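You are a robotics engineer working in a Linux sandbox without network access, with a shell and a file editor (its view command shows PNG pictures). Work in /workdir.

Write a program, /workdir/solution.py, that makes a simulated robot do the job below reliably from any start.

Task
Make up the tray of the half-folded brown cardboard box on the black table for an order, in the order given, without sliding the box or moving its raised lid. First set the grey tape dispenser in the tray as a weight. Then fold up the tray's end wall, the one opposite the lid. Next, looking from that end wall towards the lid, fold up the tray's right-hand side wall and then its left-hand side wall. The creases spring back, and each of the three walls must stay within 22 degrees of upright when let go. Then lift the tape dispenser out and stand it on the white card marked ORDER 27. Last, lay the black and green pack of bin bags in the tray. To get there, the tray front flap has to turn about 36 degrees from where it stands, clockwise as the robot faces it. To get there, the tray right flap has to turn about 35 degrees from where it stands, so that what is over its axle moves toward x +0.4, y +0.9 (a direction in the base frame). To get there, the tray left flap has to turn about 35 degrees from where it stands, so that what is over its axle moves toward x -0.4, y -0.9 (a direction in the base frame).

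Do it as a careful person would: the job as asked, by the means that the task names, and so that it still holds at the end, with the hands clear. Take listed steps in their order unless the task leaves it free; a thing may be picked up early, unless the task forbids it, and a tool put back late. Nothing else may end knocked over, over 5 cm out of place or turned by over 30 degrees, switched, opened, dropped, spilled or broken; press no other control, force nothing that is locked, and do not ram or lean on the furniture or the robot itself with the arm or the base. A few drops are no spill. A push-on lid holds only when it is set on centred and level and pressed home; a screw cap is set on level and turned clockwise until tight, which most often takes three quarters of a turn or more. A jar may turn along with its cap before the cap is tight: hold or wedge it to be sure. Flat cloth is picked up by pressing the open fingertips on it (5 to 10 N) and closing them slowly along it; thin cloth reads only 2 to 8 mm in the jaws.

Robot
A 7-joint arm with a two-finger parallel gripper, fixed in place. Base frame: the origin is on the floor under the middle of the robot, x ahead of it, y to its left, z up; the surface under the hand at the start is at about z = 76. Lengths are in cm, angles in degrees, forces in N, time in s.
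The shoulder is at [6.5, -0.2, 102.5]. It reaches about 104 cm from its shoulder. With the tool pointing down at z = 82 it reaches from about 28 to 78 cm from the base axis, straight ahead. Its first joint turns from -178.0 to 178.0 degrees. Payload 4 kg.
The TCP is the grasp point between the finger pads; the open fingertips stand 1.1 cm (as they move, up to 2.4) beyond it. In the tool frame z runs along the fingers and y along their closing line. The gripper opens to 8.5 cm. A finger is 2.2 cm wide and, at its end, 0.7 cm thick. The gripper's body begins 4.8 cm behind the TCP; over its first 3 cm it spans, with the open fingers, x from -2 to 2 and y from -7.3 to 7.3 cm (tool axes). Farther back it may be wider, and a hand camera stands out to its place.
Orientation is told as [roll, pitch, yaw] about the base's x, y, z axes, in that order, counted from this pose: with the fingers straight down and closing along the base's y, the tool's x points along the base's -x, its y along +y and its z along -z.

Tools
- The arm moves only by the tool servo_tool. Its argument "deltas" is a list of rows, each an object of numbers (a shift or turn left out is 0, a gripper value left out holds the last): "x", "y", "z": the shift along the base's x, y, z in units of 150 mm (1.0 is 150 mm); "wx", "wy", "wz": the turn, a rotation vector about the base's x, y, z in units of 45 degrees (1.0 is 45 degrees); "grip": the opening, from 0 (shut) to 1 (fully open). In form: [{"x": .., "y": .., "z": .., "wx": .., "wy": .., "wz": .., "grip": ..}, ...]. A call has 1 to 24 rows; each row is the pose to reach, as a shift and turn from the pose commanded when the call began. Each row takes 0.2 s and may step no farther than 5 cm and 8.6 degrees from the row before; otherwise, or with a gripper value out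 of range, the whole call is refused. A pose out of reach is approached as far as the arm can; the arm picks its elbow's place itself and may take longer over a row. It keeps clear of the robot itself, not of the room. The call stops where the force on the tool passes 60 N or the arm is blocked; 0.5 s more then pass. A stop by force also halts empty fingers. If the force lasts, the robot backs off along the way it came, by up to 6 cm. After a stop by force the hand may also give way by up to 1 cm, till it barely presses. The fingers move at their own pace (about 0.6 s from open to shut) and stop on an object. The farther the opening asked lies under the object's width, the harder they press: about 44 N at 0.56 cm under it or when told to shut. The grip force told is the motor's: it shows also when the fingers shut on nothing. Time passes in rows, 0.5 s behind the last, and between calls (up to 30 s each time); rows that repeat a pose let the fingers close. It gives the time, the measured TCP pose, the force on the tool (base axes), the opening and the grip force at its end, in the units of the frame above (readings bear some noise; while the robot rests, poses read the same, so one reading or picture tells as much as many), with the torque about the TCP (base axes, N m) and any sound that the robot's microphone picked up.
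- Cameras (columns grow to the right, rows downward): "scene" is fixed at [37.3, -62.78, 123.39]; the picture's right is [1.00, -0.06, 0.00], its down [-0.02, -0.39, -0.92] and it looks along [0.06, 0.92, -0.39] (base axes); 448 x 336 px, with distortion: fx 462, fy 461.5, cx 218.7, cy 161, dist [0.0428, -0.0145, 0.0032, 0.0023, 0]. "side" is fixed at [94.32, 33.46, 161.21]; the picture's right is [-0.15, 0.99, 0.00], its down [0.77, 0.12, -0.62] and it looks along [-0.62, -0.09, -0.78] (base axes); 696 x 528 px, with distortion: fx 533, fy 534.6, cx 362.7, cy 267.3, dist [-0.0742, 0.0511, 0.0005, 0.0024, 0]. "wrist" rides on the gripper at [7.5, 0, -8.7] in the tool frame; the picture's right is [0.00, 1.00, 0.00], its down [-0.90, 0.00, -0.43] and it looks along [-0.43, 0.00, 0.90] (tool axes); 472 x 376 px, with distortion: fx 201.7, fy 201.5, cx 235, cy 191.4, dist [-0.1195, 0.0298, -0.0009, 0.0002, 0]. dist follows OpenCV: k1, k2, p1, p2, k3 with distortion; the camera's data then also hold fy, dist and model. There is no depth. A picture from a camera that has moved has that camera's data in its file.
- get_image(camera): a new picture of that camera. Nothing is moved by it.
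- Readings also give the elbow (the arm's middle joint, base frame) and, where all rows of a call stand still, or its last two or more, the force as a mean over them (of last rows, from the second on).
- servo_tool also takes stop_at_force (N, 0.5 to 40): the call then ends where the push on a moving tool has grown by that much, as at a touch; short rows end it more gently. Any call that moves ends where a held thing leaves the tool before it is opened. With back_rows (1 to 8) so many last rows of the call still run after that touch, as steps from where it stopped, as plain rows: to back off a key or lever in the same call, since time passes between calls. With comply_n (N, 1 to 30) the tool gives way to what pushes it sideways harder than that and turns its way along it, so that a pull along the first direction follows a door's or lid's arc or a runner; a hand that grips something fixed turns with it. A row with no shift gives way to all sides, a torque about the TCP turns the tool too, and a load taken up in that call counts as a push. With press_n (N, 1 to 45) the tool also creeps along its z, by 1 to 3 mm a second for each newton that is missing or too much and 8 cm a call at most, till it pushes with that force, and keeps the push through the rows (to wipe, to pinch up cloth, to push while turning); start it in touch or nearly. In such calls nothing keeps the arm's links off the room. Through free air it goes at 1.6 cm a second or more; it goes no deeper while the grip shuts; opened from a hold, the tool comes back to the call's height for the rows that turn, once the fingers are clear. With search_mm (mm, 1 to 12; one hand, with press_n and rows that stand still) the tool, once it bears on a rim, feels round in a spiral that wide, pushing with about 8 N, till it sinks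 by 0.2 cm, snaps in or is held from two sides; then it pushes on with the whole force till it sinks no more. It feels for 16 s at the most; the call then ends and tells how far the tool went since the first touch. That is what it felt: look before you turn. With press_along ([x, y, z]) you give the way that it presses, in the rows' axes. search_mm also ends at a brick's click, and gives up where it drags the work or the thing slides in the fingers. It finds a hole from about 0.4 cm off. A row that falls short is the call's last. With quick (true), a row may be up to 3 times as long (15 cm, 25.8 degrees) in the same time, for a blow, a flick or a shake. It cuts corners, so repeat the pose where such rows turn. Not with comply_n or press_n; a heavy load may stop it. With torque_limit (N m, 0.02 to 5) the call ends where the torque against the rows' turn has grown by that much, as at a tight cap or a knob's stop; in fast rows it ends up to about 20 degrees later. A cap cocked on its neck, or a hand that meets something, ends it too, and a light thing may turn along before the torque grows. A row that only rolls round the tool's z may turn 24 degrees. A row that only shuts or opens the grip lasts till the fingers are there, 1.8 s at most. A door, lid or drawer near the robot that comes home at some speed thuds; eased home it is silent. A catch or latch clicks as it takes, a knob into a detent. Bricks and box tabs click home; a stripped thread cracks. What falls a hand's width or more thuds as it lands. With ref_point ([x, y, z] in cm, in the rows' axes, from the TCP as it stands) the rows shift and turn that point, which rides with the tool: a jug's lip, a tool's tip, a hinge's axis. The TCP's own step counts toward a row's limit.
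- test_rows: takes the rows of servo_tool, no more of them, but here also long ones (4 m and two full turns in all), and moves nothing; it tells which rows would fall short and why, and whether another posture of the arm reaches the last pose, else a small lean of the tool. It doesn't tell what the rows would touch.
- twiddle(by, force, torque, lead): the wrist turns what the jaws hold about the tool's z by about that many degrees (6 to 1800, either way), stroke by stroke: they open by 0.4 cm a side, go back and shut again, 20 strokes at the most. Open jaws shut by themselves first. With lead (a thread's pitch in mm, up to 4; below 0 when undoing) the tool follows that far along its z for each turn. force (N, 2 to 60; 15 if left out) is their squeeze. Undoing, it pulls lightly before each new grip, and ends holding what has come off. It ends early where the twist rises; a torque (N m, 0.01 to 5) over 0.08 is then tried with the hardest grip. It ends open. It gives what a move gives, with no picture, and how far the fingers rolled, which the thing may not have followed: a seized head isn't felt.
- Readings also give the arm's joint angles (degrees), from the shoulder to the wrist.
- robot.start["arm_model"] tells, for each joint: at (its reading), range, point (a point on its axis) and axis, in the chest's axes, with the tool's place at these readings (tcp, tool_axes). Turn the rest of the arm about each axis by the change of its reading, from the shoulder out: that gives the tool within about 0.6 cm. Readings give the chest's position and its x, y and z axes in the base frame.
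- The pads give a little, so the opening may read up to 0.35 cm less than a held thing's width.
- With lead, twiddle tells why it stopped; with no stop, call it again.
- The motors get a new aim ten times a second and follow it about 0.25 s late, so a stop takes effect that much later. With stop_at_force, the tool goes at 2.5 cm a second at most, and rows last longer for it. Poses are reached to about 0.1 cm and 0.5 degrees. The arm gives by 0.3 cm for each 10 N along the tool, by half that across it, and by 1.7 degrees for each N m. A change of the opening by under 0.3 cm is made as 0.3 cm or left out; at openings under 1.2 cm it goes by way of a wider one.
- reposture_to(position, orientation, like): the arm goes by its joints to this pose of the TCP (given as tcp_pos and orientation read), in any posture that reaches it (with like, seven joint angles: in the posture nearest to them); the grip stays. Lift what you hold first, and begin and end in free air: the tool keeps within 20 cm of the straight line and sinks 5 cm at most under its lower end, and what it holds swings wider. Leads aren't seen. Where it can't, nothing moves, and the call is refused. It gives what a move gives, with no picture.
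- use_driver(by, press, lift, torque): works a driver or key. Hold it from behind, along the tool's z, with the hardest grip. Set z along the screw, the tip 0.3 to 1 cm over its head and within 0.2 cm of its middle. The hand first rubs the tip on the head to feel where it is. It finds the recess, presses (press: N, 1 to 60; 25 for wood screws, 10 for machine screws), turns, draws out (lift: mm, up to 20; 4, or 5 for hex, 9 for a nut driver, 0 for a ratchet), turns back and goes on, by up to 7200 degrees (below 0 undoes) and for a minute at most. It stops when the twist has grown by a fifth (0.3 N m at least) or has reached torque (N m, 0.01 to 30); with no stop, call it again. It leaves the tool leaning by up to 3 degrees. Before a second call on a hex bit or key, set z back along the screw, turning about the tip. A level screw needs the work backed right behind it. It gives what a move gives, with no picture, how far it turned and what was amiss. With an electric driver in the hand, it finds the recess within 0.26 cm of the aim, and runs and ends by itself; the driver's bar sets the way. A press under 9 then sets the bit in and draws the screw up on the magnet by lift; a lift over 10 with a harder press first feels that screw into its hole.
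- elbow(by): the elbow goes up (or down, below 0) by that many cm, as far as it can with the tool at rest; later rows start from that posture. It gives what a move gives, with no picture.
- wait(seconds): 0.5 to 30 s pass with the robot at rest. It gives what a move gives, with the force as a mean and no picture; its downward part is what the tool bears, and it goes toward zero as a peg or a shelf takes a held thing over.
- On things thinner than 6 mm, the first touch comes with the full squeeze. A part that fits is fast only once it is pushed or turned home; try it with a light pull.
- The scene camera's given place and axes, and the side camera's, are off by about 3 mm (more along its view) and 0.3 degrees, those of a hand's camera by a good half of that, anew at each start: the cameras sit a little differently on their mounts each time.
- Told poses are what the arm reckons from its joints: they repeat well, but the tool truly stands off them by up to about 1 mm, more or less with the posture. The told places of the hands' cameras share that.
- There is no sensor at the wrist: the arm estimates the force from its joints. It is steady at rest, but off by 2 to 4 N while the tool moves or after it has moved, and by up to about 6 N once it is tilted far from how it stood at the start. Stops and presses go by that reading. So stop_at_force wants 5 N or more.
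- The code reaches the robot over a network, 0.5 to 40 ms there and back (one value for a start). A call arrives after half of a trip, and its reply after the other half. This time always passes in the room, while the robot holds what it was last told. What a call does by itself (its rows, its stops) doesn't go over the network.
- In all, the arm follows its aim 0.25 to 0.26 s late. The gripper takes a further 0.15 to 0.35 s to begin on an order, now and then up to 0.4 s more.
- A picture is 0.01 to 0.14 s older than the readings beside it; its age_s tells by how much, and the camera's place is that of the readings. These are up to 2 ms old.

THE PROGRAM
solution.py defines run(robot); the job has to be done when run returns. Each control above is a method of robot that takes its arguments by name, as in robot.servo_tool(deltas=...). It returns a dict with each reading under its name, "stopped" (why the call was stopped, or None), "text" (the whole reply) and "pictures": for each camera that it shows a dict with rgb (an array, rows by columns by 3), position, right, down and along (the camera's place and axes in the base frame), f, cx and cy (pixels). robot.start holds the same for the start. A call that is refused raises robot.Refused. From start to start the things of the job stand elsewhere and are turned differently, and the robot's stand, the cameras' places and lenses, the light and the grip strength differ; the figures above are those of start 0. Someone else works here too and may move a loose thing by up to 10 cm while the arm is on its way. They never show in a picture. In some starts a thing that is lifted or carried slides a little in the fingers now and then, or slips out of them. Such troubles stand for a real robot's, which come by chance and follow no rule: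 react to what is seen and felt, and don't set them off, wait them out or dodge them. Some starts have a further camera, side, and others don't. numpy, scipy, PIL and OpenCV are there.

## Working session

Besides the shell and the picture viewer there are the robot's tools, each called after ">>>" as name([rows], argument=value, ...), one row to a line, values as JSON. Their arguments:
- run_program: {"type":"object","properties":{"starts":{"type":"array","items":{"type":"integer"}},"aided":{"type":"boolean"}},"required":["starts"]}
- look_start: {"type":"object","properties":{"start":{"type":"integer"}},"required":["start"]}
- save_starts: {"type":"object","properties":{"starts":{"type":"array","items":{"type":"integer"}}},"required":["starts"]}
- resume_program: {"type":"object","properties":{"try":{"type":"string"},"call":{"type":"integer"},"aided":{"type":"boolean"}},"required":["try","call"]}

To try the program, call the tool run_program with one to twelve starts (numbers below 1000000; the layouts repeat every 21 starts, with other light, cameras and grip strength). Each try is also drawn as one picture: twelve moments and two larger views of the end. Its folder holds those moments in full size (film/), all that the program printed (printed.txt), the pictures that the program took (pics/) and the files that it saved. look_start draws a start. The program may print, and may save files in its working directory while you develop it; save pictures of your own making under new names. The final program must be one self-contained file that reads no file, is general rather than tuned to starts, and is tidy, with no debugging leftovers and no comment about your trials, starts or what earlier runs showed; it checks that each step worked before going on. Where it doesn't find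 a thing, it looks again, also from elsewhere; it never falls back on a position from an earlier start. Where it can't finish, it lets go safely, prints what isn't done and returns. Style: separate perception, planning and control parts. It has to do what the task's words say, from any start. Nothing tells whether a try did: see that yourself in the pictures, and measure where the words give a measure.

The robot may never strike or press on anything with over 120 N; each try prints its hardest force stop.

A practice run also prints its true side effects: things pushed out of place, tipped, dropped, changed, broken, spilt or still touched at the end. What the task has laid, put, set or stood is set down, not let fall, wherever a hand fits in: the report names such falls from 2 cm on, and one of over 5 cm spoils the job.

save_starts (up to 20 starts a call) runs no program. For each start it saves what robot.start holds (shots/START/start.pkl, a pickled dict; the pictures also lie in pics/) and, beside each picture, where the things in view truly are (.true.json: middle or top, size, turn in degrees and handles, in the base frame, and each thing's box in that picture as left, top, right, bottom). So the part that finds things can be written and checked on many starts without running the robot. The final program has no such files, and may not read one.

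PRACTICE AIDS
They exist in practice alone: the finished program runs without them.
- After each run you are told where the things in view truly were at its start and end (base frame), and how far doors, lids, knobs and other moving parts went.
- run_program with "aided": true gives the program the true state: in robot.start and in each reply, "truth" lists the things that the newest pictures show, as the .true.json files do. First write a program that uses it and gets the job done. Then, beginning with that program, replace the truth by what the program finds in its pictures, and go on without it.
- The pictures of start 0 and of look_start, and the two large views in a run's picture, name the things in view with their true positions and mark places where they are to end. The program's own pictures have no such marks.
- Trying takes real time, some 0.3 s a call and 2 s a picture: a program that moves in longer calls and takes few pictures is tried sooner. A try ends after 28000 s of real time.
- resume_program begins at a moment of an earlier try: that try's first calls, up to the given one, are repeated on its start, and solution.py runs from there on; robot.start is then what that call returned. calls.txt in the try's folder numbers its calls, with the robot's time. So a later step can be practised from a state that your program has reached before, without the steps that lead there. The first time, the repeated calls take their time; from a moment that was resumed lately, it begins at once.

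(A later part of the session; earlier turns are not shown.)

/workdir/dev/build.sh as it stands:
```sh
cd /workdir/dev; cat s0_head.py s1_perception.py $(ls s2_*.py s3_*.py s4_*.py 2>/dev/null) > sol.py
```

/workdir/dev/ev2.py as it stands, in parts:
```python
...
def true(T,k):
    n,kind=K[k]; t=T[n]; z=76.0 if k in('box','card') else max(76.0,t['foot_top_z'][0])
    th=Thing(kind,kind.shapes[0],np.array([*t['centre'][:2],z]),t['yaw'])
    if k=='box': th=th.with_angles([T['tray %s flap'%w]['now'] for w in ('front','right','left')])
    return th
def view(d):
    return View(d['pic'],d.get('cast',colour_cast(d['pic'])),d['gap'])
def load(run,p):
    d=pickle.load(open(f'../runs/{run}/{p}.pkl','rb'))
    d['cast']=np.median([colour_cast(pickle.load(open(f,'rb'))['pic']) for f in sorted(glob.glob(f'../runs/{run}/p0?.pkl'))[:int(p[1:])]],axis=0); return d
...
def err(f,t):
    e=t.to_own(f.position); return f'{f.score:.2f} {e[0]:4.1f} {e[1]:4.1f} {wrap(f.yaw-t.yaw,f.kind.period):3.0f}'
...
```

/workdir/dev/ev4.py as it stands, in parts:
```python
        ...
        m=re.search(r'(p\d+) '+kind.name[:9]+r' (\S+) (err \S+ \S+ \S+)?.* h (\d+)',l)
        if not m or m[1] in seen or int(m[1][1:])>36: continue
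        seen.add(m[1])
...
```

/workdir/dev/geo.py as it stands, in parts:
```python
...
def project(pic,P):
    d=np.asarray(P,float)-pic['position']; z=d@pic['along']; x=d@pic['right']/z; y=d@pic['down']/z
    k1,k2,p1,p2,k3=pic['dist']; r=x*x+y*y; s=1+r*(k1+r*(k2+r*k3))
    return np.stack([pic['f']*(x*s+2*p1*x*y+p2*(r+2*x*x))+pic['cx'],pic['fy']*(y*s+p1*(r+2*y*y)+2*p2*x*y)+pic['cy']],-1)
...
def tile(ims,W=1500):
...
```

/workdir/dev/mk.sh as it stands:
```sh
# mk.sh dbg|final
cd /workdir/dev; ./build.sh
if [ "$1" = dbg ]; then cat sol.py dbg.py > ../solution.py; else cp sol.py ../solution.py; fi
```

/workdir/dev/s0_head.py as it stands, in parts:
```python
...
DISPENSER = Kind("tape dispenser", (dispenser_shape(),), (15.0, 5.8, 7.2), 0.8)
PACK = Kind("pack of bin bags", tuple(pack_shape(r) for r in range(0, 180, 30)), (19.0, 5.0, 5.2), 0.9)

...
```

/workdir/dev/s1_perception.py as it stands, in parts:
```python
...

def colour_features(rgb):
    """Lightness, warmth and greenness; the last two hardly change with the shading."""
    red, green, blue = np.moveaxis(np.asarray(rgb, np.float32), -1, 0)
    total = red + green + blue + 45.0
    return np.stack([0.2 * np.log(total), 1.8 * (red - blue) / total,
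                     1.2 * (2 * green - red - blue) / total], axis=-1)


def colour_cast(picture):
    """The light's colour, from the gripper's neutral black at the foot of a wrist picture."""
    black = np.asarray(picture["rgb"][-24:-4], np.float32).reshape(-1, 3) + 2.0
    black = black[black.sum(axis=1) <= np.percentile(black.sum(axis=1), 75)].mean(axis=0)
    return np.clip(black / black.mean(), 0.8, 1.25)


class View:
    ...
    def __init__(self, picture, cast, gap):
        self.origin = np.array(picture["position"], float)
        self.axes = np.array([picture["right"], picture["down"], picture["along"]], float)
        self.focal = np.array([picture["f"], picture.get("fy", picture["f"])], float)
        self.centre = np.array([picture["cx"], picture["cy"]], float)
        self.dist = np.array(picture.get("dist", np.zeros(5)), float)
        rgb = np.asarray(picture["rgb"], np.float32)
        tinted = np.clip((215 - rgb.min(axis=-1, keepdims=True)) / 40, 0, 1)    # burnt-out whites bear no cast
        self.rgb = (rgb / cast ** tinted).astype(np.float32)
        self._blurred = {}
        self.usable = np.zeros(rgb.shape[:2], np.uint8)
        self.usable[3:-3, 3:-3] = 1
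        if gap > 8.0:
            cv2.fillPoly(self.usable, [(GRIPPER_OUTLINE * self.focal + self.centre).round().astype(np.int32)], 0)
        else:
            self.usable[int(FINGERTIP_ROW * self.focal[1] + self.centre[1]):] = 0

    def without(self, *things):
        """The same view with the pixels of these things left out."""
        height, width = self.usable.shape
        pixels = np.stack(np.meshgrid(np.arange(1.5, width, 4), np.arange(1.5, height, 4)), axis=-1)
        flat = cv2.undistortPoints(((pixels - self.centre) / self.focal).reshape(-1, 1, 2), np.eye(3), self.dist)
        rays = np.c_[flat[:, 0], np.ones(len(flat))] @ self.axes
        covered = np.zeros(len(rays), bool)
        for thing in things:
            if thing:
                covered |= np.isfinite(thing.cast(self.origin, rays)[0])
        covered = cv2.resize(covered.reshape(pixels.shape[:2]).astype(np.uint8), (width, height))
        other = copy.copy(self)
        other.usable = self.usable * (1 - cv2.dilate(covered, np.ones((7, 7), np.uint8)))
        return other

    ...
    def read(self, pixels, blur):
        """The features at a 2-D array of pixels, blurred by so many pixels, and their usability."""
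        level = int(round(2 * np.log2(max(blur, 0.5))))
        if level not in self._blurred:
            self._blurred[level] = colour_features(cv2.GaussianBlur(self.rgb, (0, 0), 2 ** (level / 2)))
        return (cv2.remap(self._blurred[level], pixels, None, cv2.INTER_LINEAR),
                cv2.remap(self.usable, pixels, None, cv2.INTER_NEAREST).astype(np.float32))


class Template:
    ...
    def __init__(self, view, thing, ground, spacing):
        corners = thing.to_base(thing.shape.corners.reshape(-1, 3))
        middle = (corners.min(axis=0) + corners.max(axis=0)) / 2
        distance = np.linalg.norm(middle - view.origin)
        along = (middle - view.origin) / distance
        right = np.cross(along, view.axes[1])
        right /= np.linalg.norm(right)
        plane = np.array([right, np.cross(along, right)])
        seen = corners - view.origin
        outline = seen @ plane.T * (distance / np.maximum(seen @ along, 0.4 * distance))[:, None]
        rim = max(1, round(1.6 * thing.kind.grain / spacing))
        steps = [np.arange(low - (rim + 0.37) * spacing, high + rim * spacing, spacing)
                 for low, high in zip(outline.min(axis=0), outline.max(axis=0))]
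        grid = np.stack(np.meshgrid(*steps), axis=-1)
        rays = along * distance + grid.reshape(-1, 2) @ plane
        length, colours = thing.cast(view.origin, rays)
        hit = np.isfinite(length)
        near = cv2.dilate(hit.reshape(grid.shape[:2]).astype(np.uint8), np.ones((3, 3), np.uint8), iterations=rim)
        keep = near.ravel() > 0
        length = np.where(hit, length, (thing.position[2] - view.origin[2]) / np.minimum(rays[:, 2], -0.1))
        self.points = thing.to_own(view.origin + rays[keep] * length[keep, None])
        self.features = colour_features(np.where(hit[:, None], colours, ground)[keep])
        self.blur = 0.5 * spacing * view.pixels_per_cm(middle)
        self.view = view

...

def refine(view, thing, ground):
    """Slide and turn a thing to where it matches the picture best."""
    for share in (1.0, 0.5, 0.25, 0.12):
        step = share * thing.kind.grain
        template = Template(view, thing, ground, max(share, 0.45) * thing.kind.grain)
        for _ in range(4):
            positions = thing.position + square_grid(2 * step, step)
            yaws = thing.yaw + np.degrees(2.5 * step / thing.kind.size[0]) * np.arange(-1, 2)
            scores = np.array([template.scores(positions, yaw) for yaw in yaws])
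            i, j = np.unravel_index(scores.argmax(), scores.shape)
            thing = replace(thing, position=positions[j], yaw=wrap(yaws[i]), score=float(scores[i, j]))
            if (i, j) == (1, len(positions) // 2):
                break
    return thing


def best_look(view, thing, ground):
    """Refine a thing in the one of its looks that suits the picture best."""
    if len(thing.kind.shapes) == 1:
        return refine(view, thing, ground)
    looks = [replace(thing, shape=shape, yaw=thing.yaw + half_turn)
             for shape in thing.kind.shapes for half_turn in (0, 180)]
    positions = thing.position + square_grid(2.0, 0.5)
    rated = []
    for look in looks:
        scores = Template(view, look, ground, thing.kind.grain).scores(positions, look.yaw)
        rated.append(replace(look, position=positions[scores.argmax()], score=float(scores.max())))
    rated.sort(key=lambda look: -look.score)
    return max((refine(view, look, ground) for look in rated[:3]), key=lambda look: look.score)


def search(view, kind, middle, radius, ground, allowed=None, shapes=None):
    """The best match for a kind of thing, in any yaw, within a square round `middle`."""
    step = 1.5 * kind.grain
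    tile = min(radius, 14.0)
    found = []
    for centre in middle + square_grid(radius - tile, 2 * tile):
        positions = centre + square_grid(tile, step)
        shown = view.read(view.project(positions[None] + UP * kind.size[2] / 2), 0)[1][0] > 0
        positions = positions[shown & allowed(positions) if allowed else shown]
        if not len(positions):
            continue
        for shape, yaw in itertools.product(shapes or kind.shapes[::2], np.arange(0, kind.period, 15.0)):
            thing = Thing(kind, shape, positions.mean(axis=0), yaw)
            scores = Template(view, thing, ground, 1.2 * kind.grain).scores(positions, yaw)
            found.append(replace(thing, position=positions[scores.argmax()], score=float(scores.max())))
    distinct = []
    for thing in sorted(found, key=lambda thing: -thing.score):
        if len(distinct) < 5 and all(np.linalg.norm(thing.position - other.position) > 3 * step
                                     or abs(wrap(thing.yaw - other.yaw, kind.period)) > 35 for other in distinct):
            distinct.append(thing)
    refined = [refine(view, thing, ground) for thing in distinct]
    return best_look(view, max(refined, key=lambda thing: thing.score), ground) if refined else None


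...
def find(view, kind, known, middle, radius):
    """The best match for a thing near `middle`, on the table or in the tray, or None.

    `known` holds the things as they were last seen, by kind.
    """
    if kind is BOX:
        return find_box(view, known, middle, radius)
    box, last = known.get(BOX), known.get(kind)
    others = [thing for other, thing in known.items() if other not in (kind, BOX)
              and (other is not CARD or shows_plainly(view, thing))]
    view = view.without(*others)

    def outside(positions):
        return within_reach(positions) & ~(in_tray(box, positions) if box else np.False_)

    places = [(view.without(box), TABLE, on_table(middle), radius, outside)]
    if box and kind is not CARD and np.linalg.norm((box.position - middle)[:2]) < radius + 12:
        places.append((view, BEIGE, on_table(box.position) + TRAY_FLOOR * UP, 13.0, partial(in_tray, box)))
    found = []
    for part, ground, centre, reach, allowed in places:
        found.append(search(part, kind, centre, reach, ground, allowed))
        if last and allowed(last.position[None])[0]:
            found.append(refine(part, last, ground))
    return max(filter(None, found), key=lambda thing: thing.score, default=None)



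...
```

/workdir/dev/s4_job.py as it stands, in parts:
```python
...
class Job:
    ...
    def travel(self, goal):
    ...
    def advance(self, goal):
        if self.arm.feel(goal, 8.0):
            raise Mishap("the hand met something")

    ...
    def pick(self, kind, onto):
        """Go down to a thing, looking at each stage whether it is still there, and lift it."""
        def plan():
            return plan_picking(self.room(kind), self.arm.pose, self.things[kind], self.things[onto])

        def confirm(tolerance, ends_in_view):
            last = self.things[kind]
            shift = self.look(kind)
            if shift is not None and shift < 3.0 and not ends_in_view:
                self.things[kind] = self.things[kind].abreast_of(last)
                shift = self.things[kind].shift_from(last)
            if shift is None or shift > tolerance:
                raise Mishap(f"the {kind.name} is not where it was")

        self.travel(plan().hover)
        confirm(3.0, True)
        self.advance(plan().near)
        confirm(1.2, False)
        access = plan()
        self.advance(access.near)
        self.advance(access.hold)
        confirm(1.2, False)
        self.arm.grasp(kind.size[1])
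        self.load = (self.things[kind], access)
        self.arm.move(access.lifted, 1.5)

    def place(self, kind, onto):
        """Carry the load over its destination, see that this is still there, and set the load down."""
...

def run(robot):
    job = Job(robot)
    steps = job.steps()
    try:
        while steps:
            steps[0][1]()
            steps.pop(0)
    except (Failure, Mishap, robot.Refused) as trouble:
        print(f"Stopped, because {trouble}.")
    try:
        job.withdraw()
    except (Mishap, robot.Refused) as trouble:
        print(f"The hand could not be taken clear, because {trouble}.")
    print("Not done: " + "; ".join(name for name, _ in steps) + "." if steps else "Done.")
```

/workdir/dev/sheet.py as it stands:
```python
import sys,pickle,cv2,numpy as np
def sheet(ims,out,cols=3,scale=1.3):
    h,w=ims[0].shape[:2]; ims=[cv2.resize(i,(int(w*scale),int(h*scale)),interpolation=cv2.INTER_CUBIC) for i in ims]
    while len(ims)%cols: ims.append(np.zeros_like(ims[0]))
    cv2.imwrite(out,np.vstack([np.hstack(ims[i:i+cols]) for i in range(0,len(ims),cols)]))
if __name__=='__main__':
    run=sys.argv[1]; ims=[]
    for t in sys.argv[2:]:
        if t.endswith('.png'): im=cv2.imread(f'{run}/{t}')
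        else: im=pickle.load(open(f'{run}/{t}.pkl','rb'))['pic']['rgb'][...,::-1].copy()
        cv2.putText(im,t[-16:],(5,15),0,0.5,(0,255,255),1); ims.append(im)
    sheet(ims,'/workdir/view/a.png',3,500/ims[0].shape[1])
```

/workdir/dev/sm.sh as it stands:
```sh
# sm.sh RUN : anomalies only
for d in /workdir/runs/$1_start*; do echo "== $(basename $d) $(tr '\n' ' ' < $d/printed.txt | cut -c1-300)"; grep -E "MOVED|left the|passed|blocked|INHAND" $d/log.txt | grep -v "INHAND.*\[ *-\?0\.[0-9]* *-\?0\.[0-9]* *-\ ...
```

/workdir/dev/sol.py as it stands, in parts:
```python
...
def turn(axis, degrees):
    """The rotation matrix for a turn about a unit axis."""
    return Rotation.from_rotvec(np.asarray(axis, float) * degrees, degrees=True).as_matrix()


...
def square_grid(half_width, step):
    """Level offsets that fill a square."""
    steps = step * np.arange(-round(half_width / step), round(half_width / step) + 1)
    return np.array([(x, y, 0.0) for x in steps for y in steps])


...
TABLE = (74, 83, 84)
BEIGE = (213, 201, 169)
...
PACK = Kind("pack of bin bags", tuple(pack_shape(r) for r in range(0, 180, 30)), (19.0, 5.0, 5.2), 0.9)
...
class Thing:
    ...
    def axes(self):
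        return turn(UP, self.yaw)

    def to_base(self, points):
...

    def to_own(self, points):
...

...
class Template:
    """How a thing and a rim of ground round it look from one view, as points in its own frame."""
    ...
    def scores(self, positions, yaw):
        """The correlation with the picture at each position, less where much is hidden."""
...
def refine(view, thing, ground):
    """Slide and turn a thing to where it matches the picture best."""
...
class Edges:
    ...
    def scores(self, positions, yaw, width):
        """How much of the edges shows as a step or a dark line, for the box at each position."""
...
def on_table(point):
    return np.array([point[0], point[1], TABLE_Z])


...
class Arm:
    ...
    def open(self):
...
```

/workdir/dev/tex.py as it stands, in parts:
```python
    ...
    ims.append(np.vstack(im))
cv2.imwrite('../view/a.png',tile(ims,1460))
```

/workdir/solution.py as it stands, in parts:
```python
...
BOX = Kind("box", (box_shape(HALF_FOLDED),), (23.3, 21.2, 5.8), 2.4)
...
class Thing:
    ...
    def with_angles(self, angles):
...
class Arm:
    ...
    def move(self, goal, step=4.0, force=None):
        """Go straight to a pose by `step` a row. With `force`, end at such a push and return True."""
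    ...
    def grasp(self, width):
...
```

```bash
cd /workdir/dev; ./sm.sh 014 | cut -c1-200; awk -F'[][ #]+' '$2>215' ../runs/014_start16/log.txt | grep -v "  mv\| box " | cut -c1-120 | head -70
```

```text
== 014_start11 Trying again: the pack of bin bags is not where it was. Done. 
[207.0 #90] MOVED roll o [22.7 62.2 78.6] -> [17.4 53.7 78.6] 45.0 2 tcp [23.26, 62.56, 83.13]
[86.4, 54.9, 54.9] [81.6, 89.9, 54.9] [81.6, 89.7, 87.9] [81.6, 89.7, 87.9] [81.8, 89.6, 87.7] 
== 014_start12 Done. 
[86.2, 54.9, 54.9] [81.4, 87.2, 54.9] [81.3, 87.0, 90.3] [81.3, 87.0, 90.3] [81.5, 86.8, 90.1] 
== 014_start14 Done. 
[221.4 #96] INHAND roll o [-1.   0.  -0.3] tilt 2 gap 5.0 at [22.8 69.1 87.6]
[84.2, 54.9, 54.9] [79.3, 88.1, 54.9] [79.3, 88.0, 88.9] [79.3, 88.0, 88.9] [79.5, 87.8, 88.7] 
== 014_start15 Done. 
[81.1, 54.9, 54.9] [83.3, 54.9, 54.9] [78.4, 86.3, 54.9] [78.4, 86.2, 89.7] [78.4, 86.2, 89.7] [78.6, 86.0, 89.5] 
== 014_start16 Trying again: the thing slipped out of the fingers. Trying again: the pack of bin bags is not where it was. Trying again: the thing slipped out of the fingers. Trying again: the thing s
[174.7 #75] INHAND tape d [ 0.2  0.  -5.7] tilt 0 gap 1.89 at [55.2 27.1 79.8]
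[174.7 #75] stop stopped in row 5: the held thing left the tool; the commanded pose is  [55.04, 27.15, 85.51] F [2.2, -1.1, 0.5]
[239.8 #105] MOVED roll o [33.3 65.7 78.6] -> [27.7 57.5 78.6] 46.0 2 tcp [32.25, 64.49, 83.14]
[270.8 #121] INHAND roll o [-1.   1.7 -9.5] tilt 2 gap 0.0 at [27.7 57.7 78.6]
[270.8 #121] stop stopped in row 1: the held thing left the tool; the commanded pose is  [29.53, 57.05, 88.05] F [0.6, -0.4, 0.2]
[300.0 #138] INHAND roll o [-0.6  5.8 -9.6] tilt 114 gap 3.81 at [23.5 61.8 78.4]
[300.0 #138] stop stopped in row 6: the held thing left the tool; the commanded pose is  [28.19, 58.34, 88.01] F [0.4, -0.2, 0.0]
[301.9 #139] MOVED roll o [23.5 61.8 78.4] -> [25.2 60.3 78.5] 49.0 63 tcp [28.21, 58.34, 88.0]
[83.3, 54.9, 54.9] [78.4, 90.7, 54.9] [78.4, 90.5, 87.3] [78.4, 90.5, 87.3] 
== 014_start18 Done. 
[86.2, 54.9, 54.9] [81.4, 89.5, 54.9] [81.4, 89.4, 87.7] [81.4, 89.4, 87.7] [81.6, 89.2, 87.6] 
== 014_start19 Done. 
[85.2, 54.9, 54.9] [80.4, 88.8, 54.9] [80.4, 88.6, 89.7] [80.4, 88.6, 89.7] [80.6, 88.4, 89.5] 
== 014_start20 Done. 
[85.8, 54.9, 54.9] [81.0, 88.6, 54.9] [80.9, 88.4, 87.9] [80.9, 88.4, 87.9] [81.2, 88.2, 87.7] 
[220.8 #99] p24 tape disp 0.76 err 0.0 -0.3 -0 h 26 0.6s
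[220.8 #99] p24 order car 0.26 err -17.8 -0.9 -4 h 26 0.3s
[234.0 #104] p26 pack of b 0.84 err 0.5 -0.1 -1 h 15 0.8s
[239.8 #105] MOVED roll o [33.3 65.7 78.6] -> [27.7 57.5 78.6] 46.0 2 tcp [32.25, 64.49, 83.14]
[239.8 #106] p27 pack of b 0.85 err 0.1 0.1 1 h 7 0.9s
[250.3 #111] p29 pack of b 0.80 err -0.0 0.1 -0 h 23 0.7s
[253.9 #113] p30 pack of b 0.82 err 0.7 0.1 -0 h 15 0.9s
[260.1 #115] p31 pack of b 0.81 err 0.8 0.2 1 h 7 0.8s
[265.2 #118] p32 pack of b 0.78 err 1.6 0.3 0 h 3 0.8s
[269.9 #120] INHAND roll o [-0.7  0.  -0.3] tilt 3 gap 4.96 at [27.6 57.8 87.7]
[270.8 #121] INHAND roll o [-1.   1.7 -9.5] tilt 2 gap 0.0 at [27.7 57.7 78.6]
[270.8 #121] stop stopped in row 1: the held thing left the tool; the commanded pose is  [29.53, 57.05, 88.05] F [0.6, -
[280.1 #127] p34 pack of b 0.82 err -0.0 -0.0 -1 h 23 0.7s
[281.5 #129] p35 pack of b 0.80 err 0.1 -0.0 -0 h 23 0.6s
[284.6 #131] p36 pack of b 0.83 err 0.8 -0.1 -0 h 15 0.7s
[290.4 #133] p37 pack of b 0.79 err 1.6 0.1 -0 h 7 0.7s
[295.3 #136] p38 pack of b 0.79 err 1.4 0.0 -1 h 3 0.9s
[300.0 #138] INHAND roll o [-0.6  5.8 -9.6] tilt 114 gap 3.81 at [23.5 61.8 78.4]
[300.0 #138] stop stopped in row 6: the held thing left the tool; the commanded pose is  [28.19, 58.34, 88.01] F [0.4, -
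[301.9 #139] MOVED roll o [23.5 61.8 78.4] -> [25.2 60.3 78.5] 49.0 63 tcp [28.21, 58.34, 88.0]
[310.1 #144] p40 pack of b 0.74 err 0.2 -0.5 -180 h 23 0.6s
[311.7 #146] p41 pack of b 0.73 err 2.2 -3.3 2 h 21 0.7s
[313.1 #148] p42 pack of b 0.73 err 0.5 -0.5 -180 h 21 0.6s
[324.2 #155] p45 pack of b 0.79 err -0.2 -0.7 1 h 38 2.6s
[324.2 #155] p45 pack of b 0.71 err -0.7 -1.4 2 h 38 2.6s
[324.2 #155] p45 pack of b 0.26 err 1.7 -3.4 179 h 38 3.1s
[337.0 #157] p46 pack of b 0.79 err -1.0 -1.0 2 h 23 0.7s
[343.5 #159] p47 pack of b 0.77 err 0.0 -0.5 0 h 15 0.8s
[349.5 #161] p48 pack of b 0.72 err -2.0 -3.5 -1 h 7 0.8s
[361.3 #166] p50 pack of b 0.72 err 1.4 0.4 -179 h 23 0.6s
[362.9 #168] p51 pack of b 0.73 err 2.4 -3.5 1 h 21 0.7s
[364.6 #170] p52 pack of b 0.73 err 0.4 -0.6 179 h 21 0.7s
[375.9 #177] p55 pack of b 0.80 err -0.0 -0.7 1 h 38 3.0s
[375.9 #177] p55 pack of b 0.71 err -0.5 -1.4 2 h 38 2.8s
[375.9 #177] p55 pack of b 0.29 err -9.4 -92.9 -151 h 38 3.2s
[389.4 #179] p56 pack of b 0.79 err -1.0 -1.0 2 h 23 0.7s
[396.5 #181] p57 pack of b 0.77 err -0.1 -0.6 0 h 15 0.7s
[402.4 #183] p58 pack of b 0.72 err -0.4 -3.4 178 h 7 0.8s
[414.2 #188] p60 pack of b 0.73 err 1.9 0.4 -179 h 23 0.8s
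[416.7 #190] p61 pack of b 0.73 err 2.3 -3.4 2 h 21 0.6s
[418.3 #192] p62 pack of b 0.73 err -0.0 -0.5 -180 h 21 0.7s
[429.4 #199] p65 pack of b 0.79 err -0.3 -0.8 1 h 38 3.0s
[429.4 #199] p65 pack of b 0.71 err -0.6 -1.5 2 h 38 2.9s
[429.4 #199] p65 pack of b 0.28 err -8.0 -94.1 -149 h 38 2.9s
[442.9 #201] p66 pack of b 0.79 err -1.0 -1.1 2 h 23 0.7s
[449.9 #203] p67 pack of b 0.78 err 0.1 -0.5 0 h 15 0.7s
[455.9 #205] p68 pack of b 0.74 err -2.1 -3.5 -1 h 7 0.8s
[467.0 #210] p70 pack of b 0.73 err -0.6 -0.5 1 h 24 0.7s
[468.4 #212] p71 pack of b 0.72 err 2.4 -3.4 2 h 23 0.8s
[470.2 #214] p72 pack of b 0.73 err 0.2 -0.5 -180 h 21 0.7s
[481.4 #221] p75 pack of b 0.79 err -0.2 -0.7 1 h 38 2.9s
[481.4 #221] p75 pack of b 0.71 err -0.5 -1.4 2 h 38 2.7s
[481.4 #221] p75 pack of b 0.30 err -11.3 -96.2 26 h 38 3.3s
[494.9 #223] p76 pack of b 0.79 err -0.9 -1.1 2 h 23 0.8s
[501.3 #225] p77 pack of b 0.78 err -0.1 -0.5 -1 h 15 0.8s
[508.2 #227] p78 pack of b 0.74 err -2.0 -3.5 -1 h 7 0.8s
[519.9 #232] p80 pack of b 0.73 err 1.5 0.4 -179 h 23 0.7s
[521.5 #234] p81 pack of b 0.73 err 1.9 -3.4 2 h 21 0.7s
[524.0 #236] p82 pack of b 0.73 err 0.3 -0.5 -180 h 21 0.6s
[534.6 #243] p85 pack of b 0.80 err -0.3 -0.8 1 h 38 2.9s
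[534.6 #243] p85 pack of b 0.71 err -0.6 -1.5 2 h 38 3.0s
[534.6 #243] p85 pack of b 0.31 err 3.3 -4.1 154 h 38 3.4s
[547.7 #245] p86 pack of b 0.80 err -0.8 -1.0 2 h 23 0.7s
[554.2 #247] p87 pack of b 0.78 err -0.1 -0.5 0 h 15 0.8s
[560.1 #249] p88 pack of b 0.72 err -2.1 -3.5 -1 h 7 0.8s
```

```bash
cd /workdir/dev; python sheet.py ../runs 014_start16/p41 014_start16/p42 014_start16/p46 014_start16/p47 014_start16/p48 014_start16/p38; python - <<'EOF'
import pickle
d=pickle.load(open('../runs/014_start16/p47.pkl','rb')); print(d['truth']['roll of bin bags'])
EOF
```

```text
{'name': 'roll of bin bags', 'centre': [25.1, 60.4, 78.5], 'size': [19.0, 5.0, 5.3], 'yaw': 49.0, 'tilt': 65, 'foot_top_z': [75.0, 81.9]}
```

View /workdir/view/a.png

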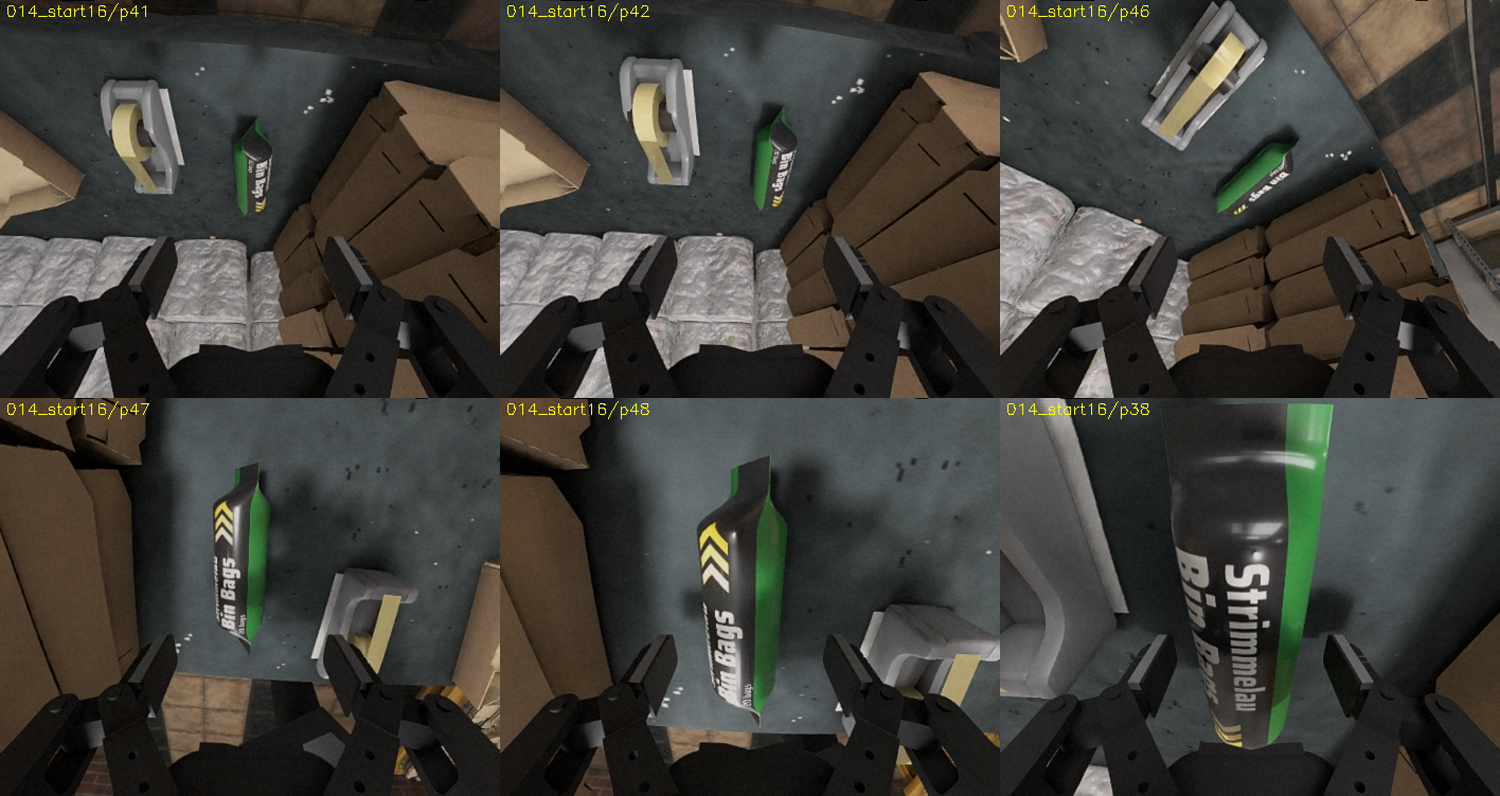

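```bash
cd /workdir/dev; cat > tex2.py <<'EOF'
# unroll the pack's surface from several pictures: columns = x, rows = angle round the axis (relative to its own top)
from ev2 import *
from geo import tile
ims=[]
for s in sys.argv[1:]:
    f,roll=s.split(':'); run,p=f.split('/'); d=load(run,p); v=view(d); T=d['truth']['roll of bin bags']; t=true(d['truth'],'bag'); t=replace(t,position=np.array([*T['centre'][:2],T['centre'][2]]))
    X,A=np.meshgrid(np.arange(-11,11,1/22),np.radians(np.arange(200,-200,-1.2)))
    n=np.stack([0*X,np.sin(A),np.cos(A)],-1)@turn((1,0,0),float(roll)).T; P=t.to_base(n*2.55+np.stack([X,0*X,0*X],-1))
    vis=((n@t.axes.T)*(v.origin-P)).sum(-1)>0.5
    im=cv2.remap(np.clip(v.rgb,0,255).astype(np.uint8),v.project(P),None,cv2.INTER_CUBIC)[...,::-1].copy(); im[~vis]=(60,0,60)
    for a in range(-180,181,30): cv2.putText(im,str(a),(0,int((200-a)/1.2)+3),0,.35,(0,255,255),1)
    for x in range(-10,11,2): cv2.putText(im,str(x),(int((x+11)*22)-4,10),0,.3,(0,255,255),1)
    ims.append(im)
cv2.imwrite('../view/a.png',tile(ims,1460))
EOF
python tex2.py 014_start16/p47:-65 014_start16/p48:-65 014_start16/p46:-65 014_start16/p41:-65 014_start16/p36:0 014_start16/p01:0
python - <<'EOF'
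from ev2 import *
for p in ('p41','p42','p46','p47','p48'):
    d=load('014_start16',p); v=view(d); t=true(d['truth'],'bag'); t=replace(t,position=on_table(t.position))
    print(p,[err(refine(v,replace(t,shape=s),TABLE),t) for s in PACK.shapes])
EOF
```

```text
p41 ['0.73  2.6 -3.4   2', '0.62  0.8 -2.7   3', '0.54 -1.2 -1.5  -3', '0.62 -1.3 -0.4   3', '0.62 -0.5  0.4   3', '0.21 -1.0  0.8  12']
p42 ['0.64  1.8 -3.3   3', '0.73  0.5 -2.7   3', '0.69 -1.4 -1.8   2', '0.70 -1.5 -0.6   1', '0.63 -0.3  0.3   0', '0.32 -0.1  1.1  -1']
p46 ['0.16  0.2  2.5  -1', '0.53  1.2 -3.0   7', '0.73 -0.8 -2.2   3', '0.79 -0.8 -1.0   2', '0.73 -0.5  0.3   0', '0.50  0.0  1.4  -3']
p47 ['0.69 -1.9 -3.5  -1', '0.68 -0.8 -2.7  -1', '0.61 -0.4 -1.7  -3', '0.77 -0.0 -0.5   0', '0.75  0.1  0.4   0', '0.38  0.1  1.1   2']
p48 ['0.73 -2.2 -3.5  -1', '0.60 -2.0 -2.7  -2', '0.54 -0.8 -1.6  -4', '0.67 -0.3 -0.5  -1', '0.66 -0.0  0.4   0', '0.40  0.2  1.2   1']
```

View /workdir/view/a.png

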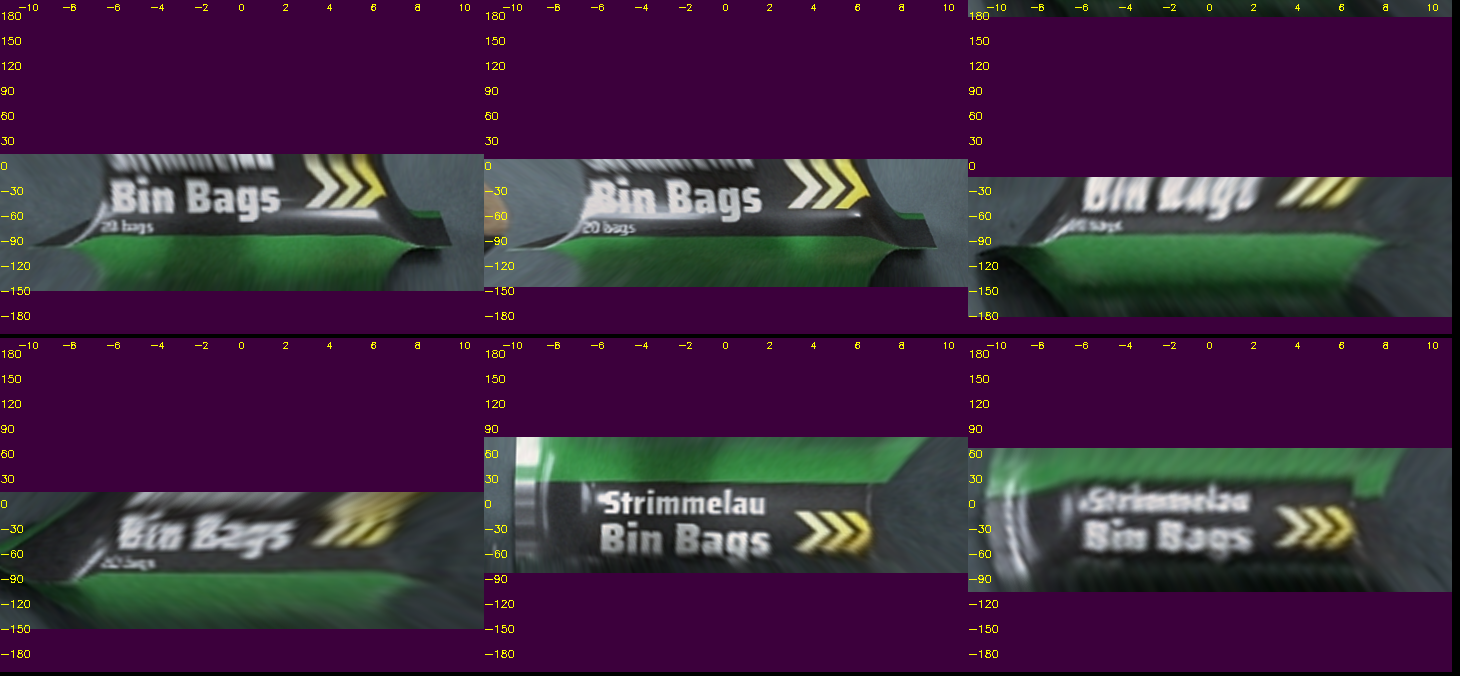

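```bash
cd /workdir/dev; cat > g2.py <<'EOF'
from ev2 import *
import sol
def cf(cap,lw,ww):
    def f(rgb):
        red, green, blue = np.moveaxis(np.asarray(rgb, np.float32), -1, 0)
        total = red + green + blue + 45.0
        return np.stack([lw * np.log(total), ww * (red - blue) / total, cap*np.tanh(1.2 * (2 * green - red - blue) / total/cap)], axis=-1).astype(np.float32)
    return f
for cap,lw,ww in eval(sys.argv[1]):
    sol.colour_features=cf(cap,lw,ww); out=[]
    for run,p in [('014_start16',p) for p in ('p40','p41','p42','p43','p44','p46','p47','p48','p50','p36','p37','p38')]+[('012_start1',p) for p in ('p20','p21','p22','p26')]:
        d=load(run,p); v=view(d); t=true(d['truth'],'bag'); t=replace(t,position=on_table(t.position)); g=BEIGE if p=='p26' else TABLE
        rs=[]
        for s in PACK.shapes:
          for h in (0,180):
            l=replace(t,shape=s,yaw=t.yaw+h); pos=t.position+square_grid(4,.5); sc=Template(v,l,g,.9).scores(pos,l.yaw); rs.append(refine(v,replace(l,position=pos[sc.argmax()]),g))
        e=[t.to_own(r.position) for r in rs]; good=[(r.score,x) for r,x in zip(rs,e) if abs(x[1])<1.0]; bad=[r.score for r,x in zip(rs,e) if abs(x[1])>=1.0]
        b=max(good,key=lambda x:x[0]) if good else (0,[9,9]); out.append(f'{b[0]:.2f}/{max(bad,default=0):.2f}({b[1][0]:.1f},{b[1][1]:.1f})')
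    print(cap,lw,ww,' '.join(out),flush=True)
EOF
export OMP_NUM_THREADS=1; (python g2.py "[(9,.2,1.8),(.25,.2,1.8)]" > /tmp/a.txt & python g2.py "[(.15,.2,1.8),(.08,.2,1.8)]" > /tmp/b.txt; wait); cat /tmp/a.txt /tmp/b.txt
```

```text
9 0.2 1.8 0.72/0.70(0.2,-0.4) 0.66/0.73(1.0,-0.3) 0.73/0.72(0.2,-0.5) 0.79/0.76(-0.2,-0.7) 0.70/0.71(-0.5,0.2) 0.77/0.79(-1.0,-1.0) 0.77/0.70(-0.1,-0.5) 0.67/0.72(-0.3,-0.5) 0.74/0.71(1.3,0.4) 0.82/0.72(0.7,-0.0) 0.77/0.71(1.6,-0.0) 0.78/0.68(1.5,0.0) 0.77/0.68(0.5,-0.2) 0.72/0.63(1.3,-0.1) 0.73/0.63(1.4,-0.2) 0.75/0.53(0.1,0.0)
0.25 0.2 1.8 0.64/0.53(-0.1,0.4) 0.59/0.48(-0.1,0.4) 0.58/0.52(-1.2,-0.5) 0.63/0.51(0.1,0.5) 0.49/0.48(-0.0,0.4) 0.59/0.47(-0.7,-0.9) 0.66/0.50(0.0,-0.5) 0.59/0.49(0.0,-0.5) 0.61/0.51(0.0,0.5) 0.69/0.42(0.4,-0.0) 0.62/0.46(0.1,-0.1) 0.63/0.59(-0.2,0.0) 0.65/0.39(0.1,-0.1) 0.55/0.34(0.2,-0.0) 0.53/0.36(1.3,-0.2) 0.72/0.41(0.1,0.0)
0.15 0.2 1.8 0.62/0.50(0.0,0.4) 0.59/0.48(-0.1,0.6) 0.53/0.43(0.0,0.5) 0.57/0.48(0.2,0.2) 0.36/0.29(-0.0,0.5) 0.47/0.27(-0.2,0.4) 0.58/0.49(0.2,0.5) 0.54/0.47(0.1,0.4) 0.59/0.49(0.0,0.5) 0.63/0.46(0.4,-0.0) 0.55/0.42(0.0,0.0) 0.53/0.50(-0.2,0.0) 0.60/0.45(0.1,-0.1) 0.49/0.41(0.2,0.1) 0.43/0.39(0.3,0.1) 0.68/0.41(0.1,0.1)
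0.08 0.2 1.8 0.62/0.57(0.1,0.5) 0.59/0.57(-0.0,0.5) 0.53/0.51(0.0,0.5) 0.55/0.48(0.1,0.1) 0.29/0.27(-0.3,0.6) 0.41/0.30(-0.0,0.4) 0.56/0.51(0.1,0.4) 0.53/0.50(0.1,0.2) 0.59/0.54(0.0,0.5) 0.59/0.52(0.2,-0.0) 0.50/0.47(0.0,0.0) 0.46/0.41(-0.1,0.1) 0.57/0.52(0.2,0.0) 0.46/0.46(0.2,0.1) 0.36/0.33(0.4,0.2) 0.67/0.43(0.1,0.1)
```

```bash
cd /workdir/dev; python - <<'EOF'
s=open('s0_head.py').read()
s=s.replace("for r in range(0, 180, 30))","for r in range(0, 180, 15))")
open('s0_head.py','w').write(s)
s=open('s1_perception.py').read()
old=s[s.index('def colour_features('):s.index('def colour_cast(')]
new='''def colour_features(rgb, most_green):
    """Lightness, warmth and greenness; the last two hardly change with the shading."""
    red, green, blue = np.moveaxis(np.asarray(rgb, np.float32), -1, 0)
    total = red + green + blue + 45.0
    return np.stack([0.2 * np.log(total), 1.8 * (red - blue) / total,
                     most_green * np.tanh(1.2 * (2 * green - red - blue) / total / most_green)], axis=-1)


'''
s=s.replace(old,new)
s=s.replace('''        self._blurred = {}
        self.usable = np.zeros(rgb''','''        self.most_green, self._blurred = 10.0, {}
        self.usable = np.zeros(rgb''')
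s=s.replace('''    def without(self, *things):''','''    def muted(self):
        """The same view, with strong green counting no more than other contrasts do."""
        other = copy.copy(self)
        other.most_green, other._blurred = 0.25, {}
        return other

    def without(self, *things):''')
s=s.replace('''            self._blurred[level] = colour_features(cv2.GaussianBlur(self.rgb, (0, 0), 2 ** (level / 2)))''','''            self._blurred[level] = colour_features(cv2.GaussianBlur(self.rgb, (0, 0), 2 ** (level / 2)),
                                                   self.most_green)''')
s=s.replace("colour_features(np.where(hit[:, None], colours, ground)[keep])","colour_features(np.where(hit[:, None], colours, ground)[keep], view.most_green)")
old=s[s.index('def best_look('):s.index('def search(')]
new='''def best_look(view, thing, ground):
    """Refine a thing in the one of its looks that suits the picture best.

    The pack's green band marks it out but lies anywhere across it, so it is placed in a muted view.
    """
    if len(thing.kind.shapes) == 1:
        return refine(view, thing, ground)
    muted = view.muted()
    positions = thing.to_base([(x, y, 0) for x in np.arange(-3, 3.1, 0.75) for y in np.arange(-4, 4.1, 0.4)])
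    looks = []
    for shape, half_turn in itertools.product(thing.kind.shapes, (0, 180)):
        look = replace(thing, shape=shape, yaw=thing.yaw + half_turn)
        scores = Template(muted, look, ground, 0.8 * thing.kind.grain).scores(positions, look.yaw)
        looks.append(replace(look, position=positions[scores.argmax()], score=float(scores.max())))
    best = max((refine(muted, look, ground) for look in sorted(looks, key=score_of)[-4:]), key=score_of)
    scores = Template(view, best, ground, 0.5 * best.kind.grain).scores(best.position[None], best.yaw)
    return replace(best, score=float(scores[0]))


'''
s=s.replace(old,new)
s=s.replace("shapes or kind.shapes[::2]","shapes or kind.shapes[::4]")
s=s.replace("for thing in sorted(found, key=lambda thing: -thing.score):","for thing in sorted(found, key=score_of, reverse=True):")
s=s.replace("key=lambda thing: thing.score)","key=score_of)").replace("key=lambda thing: thing.score, default","key=score_of, default")
s=s.replace("            found.append(refine(part, last, ground))","            found.append(best_look(part, last, ground))")
s=s.replace('''def refine(view''','''def score_of(thing):
    return thing.score


def refine(view''')
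open('s1_perception.py','w').write(s)
s=open('ev4.py').read()
s=s.replace("int(m[1][1:])>36","int(m[1][1:])>52")
open('ev4.py','w').write(s)
EOF
./build.sh; export OMP_NUM_THREADS=1; (python ev4.py bag 014_start{16,11} > /tmp/a.txt &  python ev4.py bag 012_start{0,1,7} 013_start{6,9} > /tmp/b.txt; wait); cat /tmp/a.txt /tmp/b.txt
```

```text
014_start16 p01 S 0.68  0.5  0.4   1 | p02 S 0.58  0.0 -0.1  -1 | p03 S 0.22 -13.7 -91.3 -171 | p26 h15 0.80  0.5  0.3   0 | p27 h7 0.84  0.3  0.1   1 | p29 h23 0.79  0.6  0.1  -0 | p30 h15 0.82  0.6  0.1   1 | p31 h7 0.81  0.5  0.2  -0 | p32 h3 0.71  0.1  0.7   3 | p34 h23 0.80  0.3 -0.1   0 | p35 h23 0.77  0.5  0.3   0 | p36 h15 0.81  0.4 -0.0   0 | p37 h7 0.74  0.2  0.4   0 | p38 h3 0.75 -0.0  0.6   3 | p40 h23 0.73  0.0  0.1   0 | p41 h21 0.65 -0.0  0.0   1 | p42 h21 0.68 -0.4 -0.0   1 | p46 h23 0.79 -0.6 -1.0   2 | p47 h15 0.79  0.1  0.0   1 | p48 h7 0.77  0.0  0.1  -1 | p50 h23 0.70  0.1  0.1   1 | p51 h21 0.66 -0.1  0.1   1 | p52 h21 0.69 -0.4 -0.0   1
014_start11 p01 S 0.59  0.2 -0.2   0 | p02 S 0.58  0.1 -0.5  -1 | p03 S 0.25  0.5 -97.1 152 | p21 h15 0.80  0.3  0.2   0 | p22 h7 0.86  0.2 -0.3   2 | p24 h25 0.81  0.3  0.1   0 | p25 h15 0.79  0.3  0.1   0 | p26 h7 0.79  0.2 -0.1   0 | p27 h3 0.75  0.0  0.3   2 | p29 h21 0.80  0.0 -0.2   1
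012_start0 p01 S 0.60  0.4  0.2   0 | p02 S 0.59  0.3 -0.3  -1 | p03 S 0.29 -2.1 -99.0 104 | p20 h15 0.79  0.2  0.2   0 | p21 h7 0.80  0.2  0.0   1 | p23 h24 0.83  0.2 -0.0   0 | p24 h15 0.83  0.2 -0.0   0 | p25 h7 0.78  0.4  0.1   1 | p26 h3 0.76  0.2  0.1   1 | p28 h21 0.75  0.1 -0.2   1
012_start1 p01 S 0.25 -14.1 -92.0 -172 | p02 S 0.57 -0.1 -1.6  -0 | p03 S 0.68  0.3 -0.0   1 | p20 h15 0.75  0.1 -0.1   1 | p21 h7 0.68  0.5  0.3   2 | p22 h3 0.74  1.2 -0.2  -1 | p26 h21 0.75  0.0  0.0   0
012_start7 p01 S 0.74  0.5  0.7   1 | p02 S 0.56  0.4 -0.0  -1 | p03 S 0.29 -32.5 -35.7 -87 | p21 h15 0.75  0.4  0.5   0 | p22 h7 0.78  0.0  0.3   0 | p23 h3 0.76 -0.0  0.2   1 | p25 h22 0.78  0.1 -0.4   0
013_start6 p01 S 0.33 -3.0 -99.8  69 | p02 S 0.58  0.5 -0.1  -0 | p03 S 0.59  0.5  0.3   0 | p21 h15 0.75  0.3  0.0   0 | p22 h7 0.76  0.8  0.1   1 | p23 h3 0.78  1.1 -0.3  -1 | p25 h22 0.80 -0.0 -0.3  -0
013_start9 p01 S 0.25 -16.3 -76.0   6 | p02 S 0.55  0.8 -0.0  -1 | p03 S 0.75  1.0  0.6   1 | p22 h15 0.82  0.4  0.1   1 | p23 h7 0.79  0.2  0.1   1 | p24 h3 0.76  0.2  0.2   0 | p26 h22 0.81 -0.1 -0.2   0
```

```bash
cd /workdir/dev; python - <<'EOF'
s=open('s4_job.py').read()
old=s[s.index('        self.travel(plan().hover)'):s.index('        self.arm.move(access.lifted, 1.5)\n\n    def place')]
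new='''        self.travel(plan().hover)
        confirm(3.0, True)
        self.advance(plan().near)
        confirm(1.8, False)
        thing, access = self.things[kind], plan()
        self.advance(access.near)
        self.advance(access.hold)
        confirm(2.0, False)
        self.arm.grasp(kind.size[1])
        self.load = (thing, access)
'''
s=s.replace(old,new)
open('s4_job.py','w').write(s)
s=open('dbg.py').read()
s=s.replace("def run(robot):\n","""_ONLY=None
_steps=Job.steps
def _steps2(s):
    st=_steps(s)
    if not _ONLY: return st
    def walls():
        T=s.arm.robot.truth; s.things[BOX]=s.things[BOX].with_angles([80.,88.,88.]) if _ONLY[0]>4 else s.things[BOX]
    return [st[0],('walls',walls)]+[st[i] for i in _ONLY]
Job.steps=_steps2
def run(robot):
""")
open('dbg.py','w').write(s)
s=open('mk.sh').read()
open('mk.sh','w').write(s+'if [ -n "$2" ]; then sed -i "s/^_ONLY=None/_ONLY=$2/" ../solution.py; fi\n')
EOF
./mk.sh dbg "[7,8]"; grep -n "^_ONLY" ../solution.py; sed -n 136,142p ../runs/014_start16/calls.txt
```

```text
1307:_ONLY=[7,8]
136 295.3 s get_image
137 298.2 s servo_tool
138 300.0 s servo_tool
139 301.9 s servo_tool
140 303.4 s servo_tool
141 306.1 s servo_tool
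142 306.1 s get_image
```

>>> resume_program(try="014_start16", call=140, aided=true)

```text
start 16: the program ran to its end; ended at 402 s after 34 calls; force stops 0; side effects: bags tipped; picture: runs/015_start16/film.png
truly, at the start (base frame, cm): tape dispenser middle [75.0, 2.8, 79.6], turned 45.0 degrees; half-folded box middle [55.2, 26.9, 76.1], turned -25.0 degrees; tray front flap middle [43.1, 32.5, 78.4], turned to 54.0 degrees (shut 90.0, open 0.0); tray right flap middle [49.6, 16.0, 78.4], turned to 55.0 degrees (shut 90.0, open 0.0); tray left flap middle [59.9, 38.1, 78.4], turned to 55.0 degrees (shut 90.0, open 0.0); order card middle [31.1, 45.3, 76.1], turned 45.0 degrees; roll of bin bags middle [33.3, 65.7, 78.6], turned 45.0 degrees; tray right corner tab middle [39.5, 22.6, 79.8], turned to 81.0 degrees (shut 90.0, open 0.0); tray left corner tab middle [48.5, 42.1, 79.7], turned to 64.0 degrees (shut 90.0, open 0.0); box lid middle [5.4, 75.0, 106.5], turned to -0.0 degrees (shut 0.0, open 98.0); takeaway box middle [5.1, 74.7, 104.6], turned -138.0 degrees; box lid middle [5.2, 75.5, 100.1], turned to -0.0 degrees (shut 0.0, open 98.0)
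truly, at the end (base frame, cm): tape dispenser middle [31.0, 45.3, 79.8], turned -135.0 degrees; half-folded box middle [55.2, 27.0, 76.1], turned -25.0 degrees; tray front flap middle [44.2, 32.1, 78.8], turned to 78.8 degrees (shut 90.0, open 0.0); tray right flap middle [50.3, 17.6, 78.9], turned to 90.1 degrees (shut 90.0, open 0.0); tray left flap middle [59.3, 36.9, 78.9], turned to 86.8 degrees (shut 90.0, open 0.0); order card middle [31.2, 45.3, 76.1], turned 45.0 degrees; roll of bin bags middle [55.5, 26.9, 78.7], turned -25.0 degrees; lid right corner tab middle [66.5, 9.7, 100.7], turned to 85.4 degrees (shut 85.0, open 0.0); lid front flap middle [71.9, 19.2, 100.0], turned to 74.0 degrees (shut 74.0, open 0.0); tray right corner tab middle [41.3, 23.1, 79.7], turned to 121.9 degrees (shut 90.0, open 0.0); lid right flap middle [65.3, 8.7, 88.5], turned to 73.0 degrees (shut 73.0, open 0.0); lid left corner tab middle [75.8, 29.4, 100.7], turned to 85.4 degrees (shut 85.0, open 0.0); tray left corner tab middle [49.4, 40.3, 79.8], turned to 116.9 degrees (shut 90.0, open 0.0); lid top flap middle [72.9, 18.7, 87.4], turned to 82.0 degrees (shut 82.0, open 0.0); lid left flap middle [75.7, 31.0, 88.5], turned to 73.0 degrees (shut 73.0, open 0.0); lid right back tab middle [63.3, 9.2, 77.6], turned to 87.7 degrees (shut 88.0, open 0.0)
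truly, parts that move: tray front flap turns from 90 (shut) to 0 (open) degrees: 54 at the start, 53.9 to 100.8 on the way, 78.8 at the end; tray right flap turns from 90 (shut) to 0 (open) degrees: 55 at the start, 54.9 to 108.3 on the way, 90.1 at the end; tray left flap turns from 90 (shut) to 0 (open) degrees: 55 at the start, 54.9 to 105 on the way, 86.8 at the end; tray right corner tab turns from 90 (shut) to 0 (open) degrees: 81 at the start, 81 to 140.1 on the way, 121.9 at the end; tray left corner tab turns from 90 (shut) to 0 (open) degrees: 64 at the start, 64 to 135.1 on the way, 116.9 at the end; box lid turns from 0 (shut) to 98 (open) degrees: -0 at the start, -0 to -0 on the way, -0 at the end; box lid turns from 0 (shut) to 98 (open) degrees: -0 at the start, -0 to -0 on the way, -0 at the end; box lid turns from 0 (shut) to 98 (open) degrees: -0 at the start, -0 to -0 on the way, -0 at the end
Done.
```

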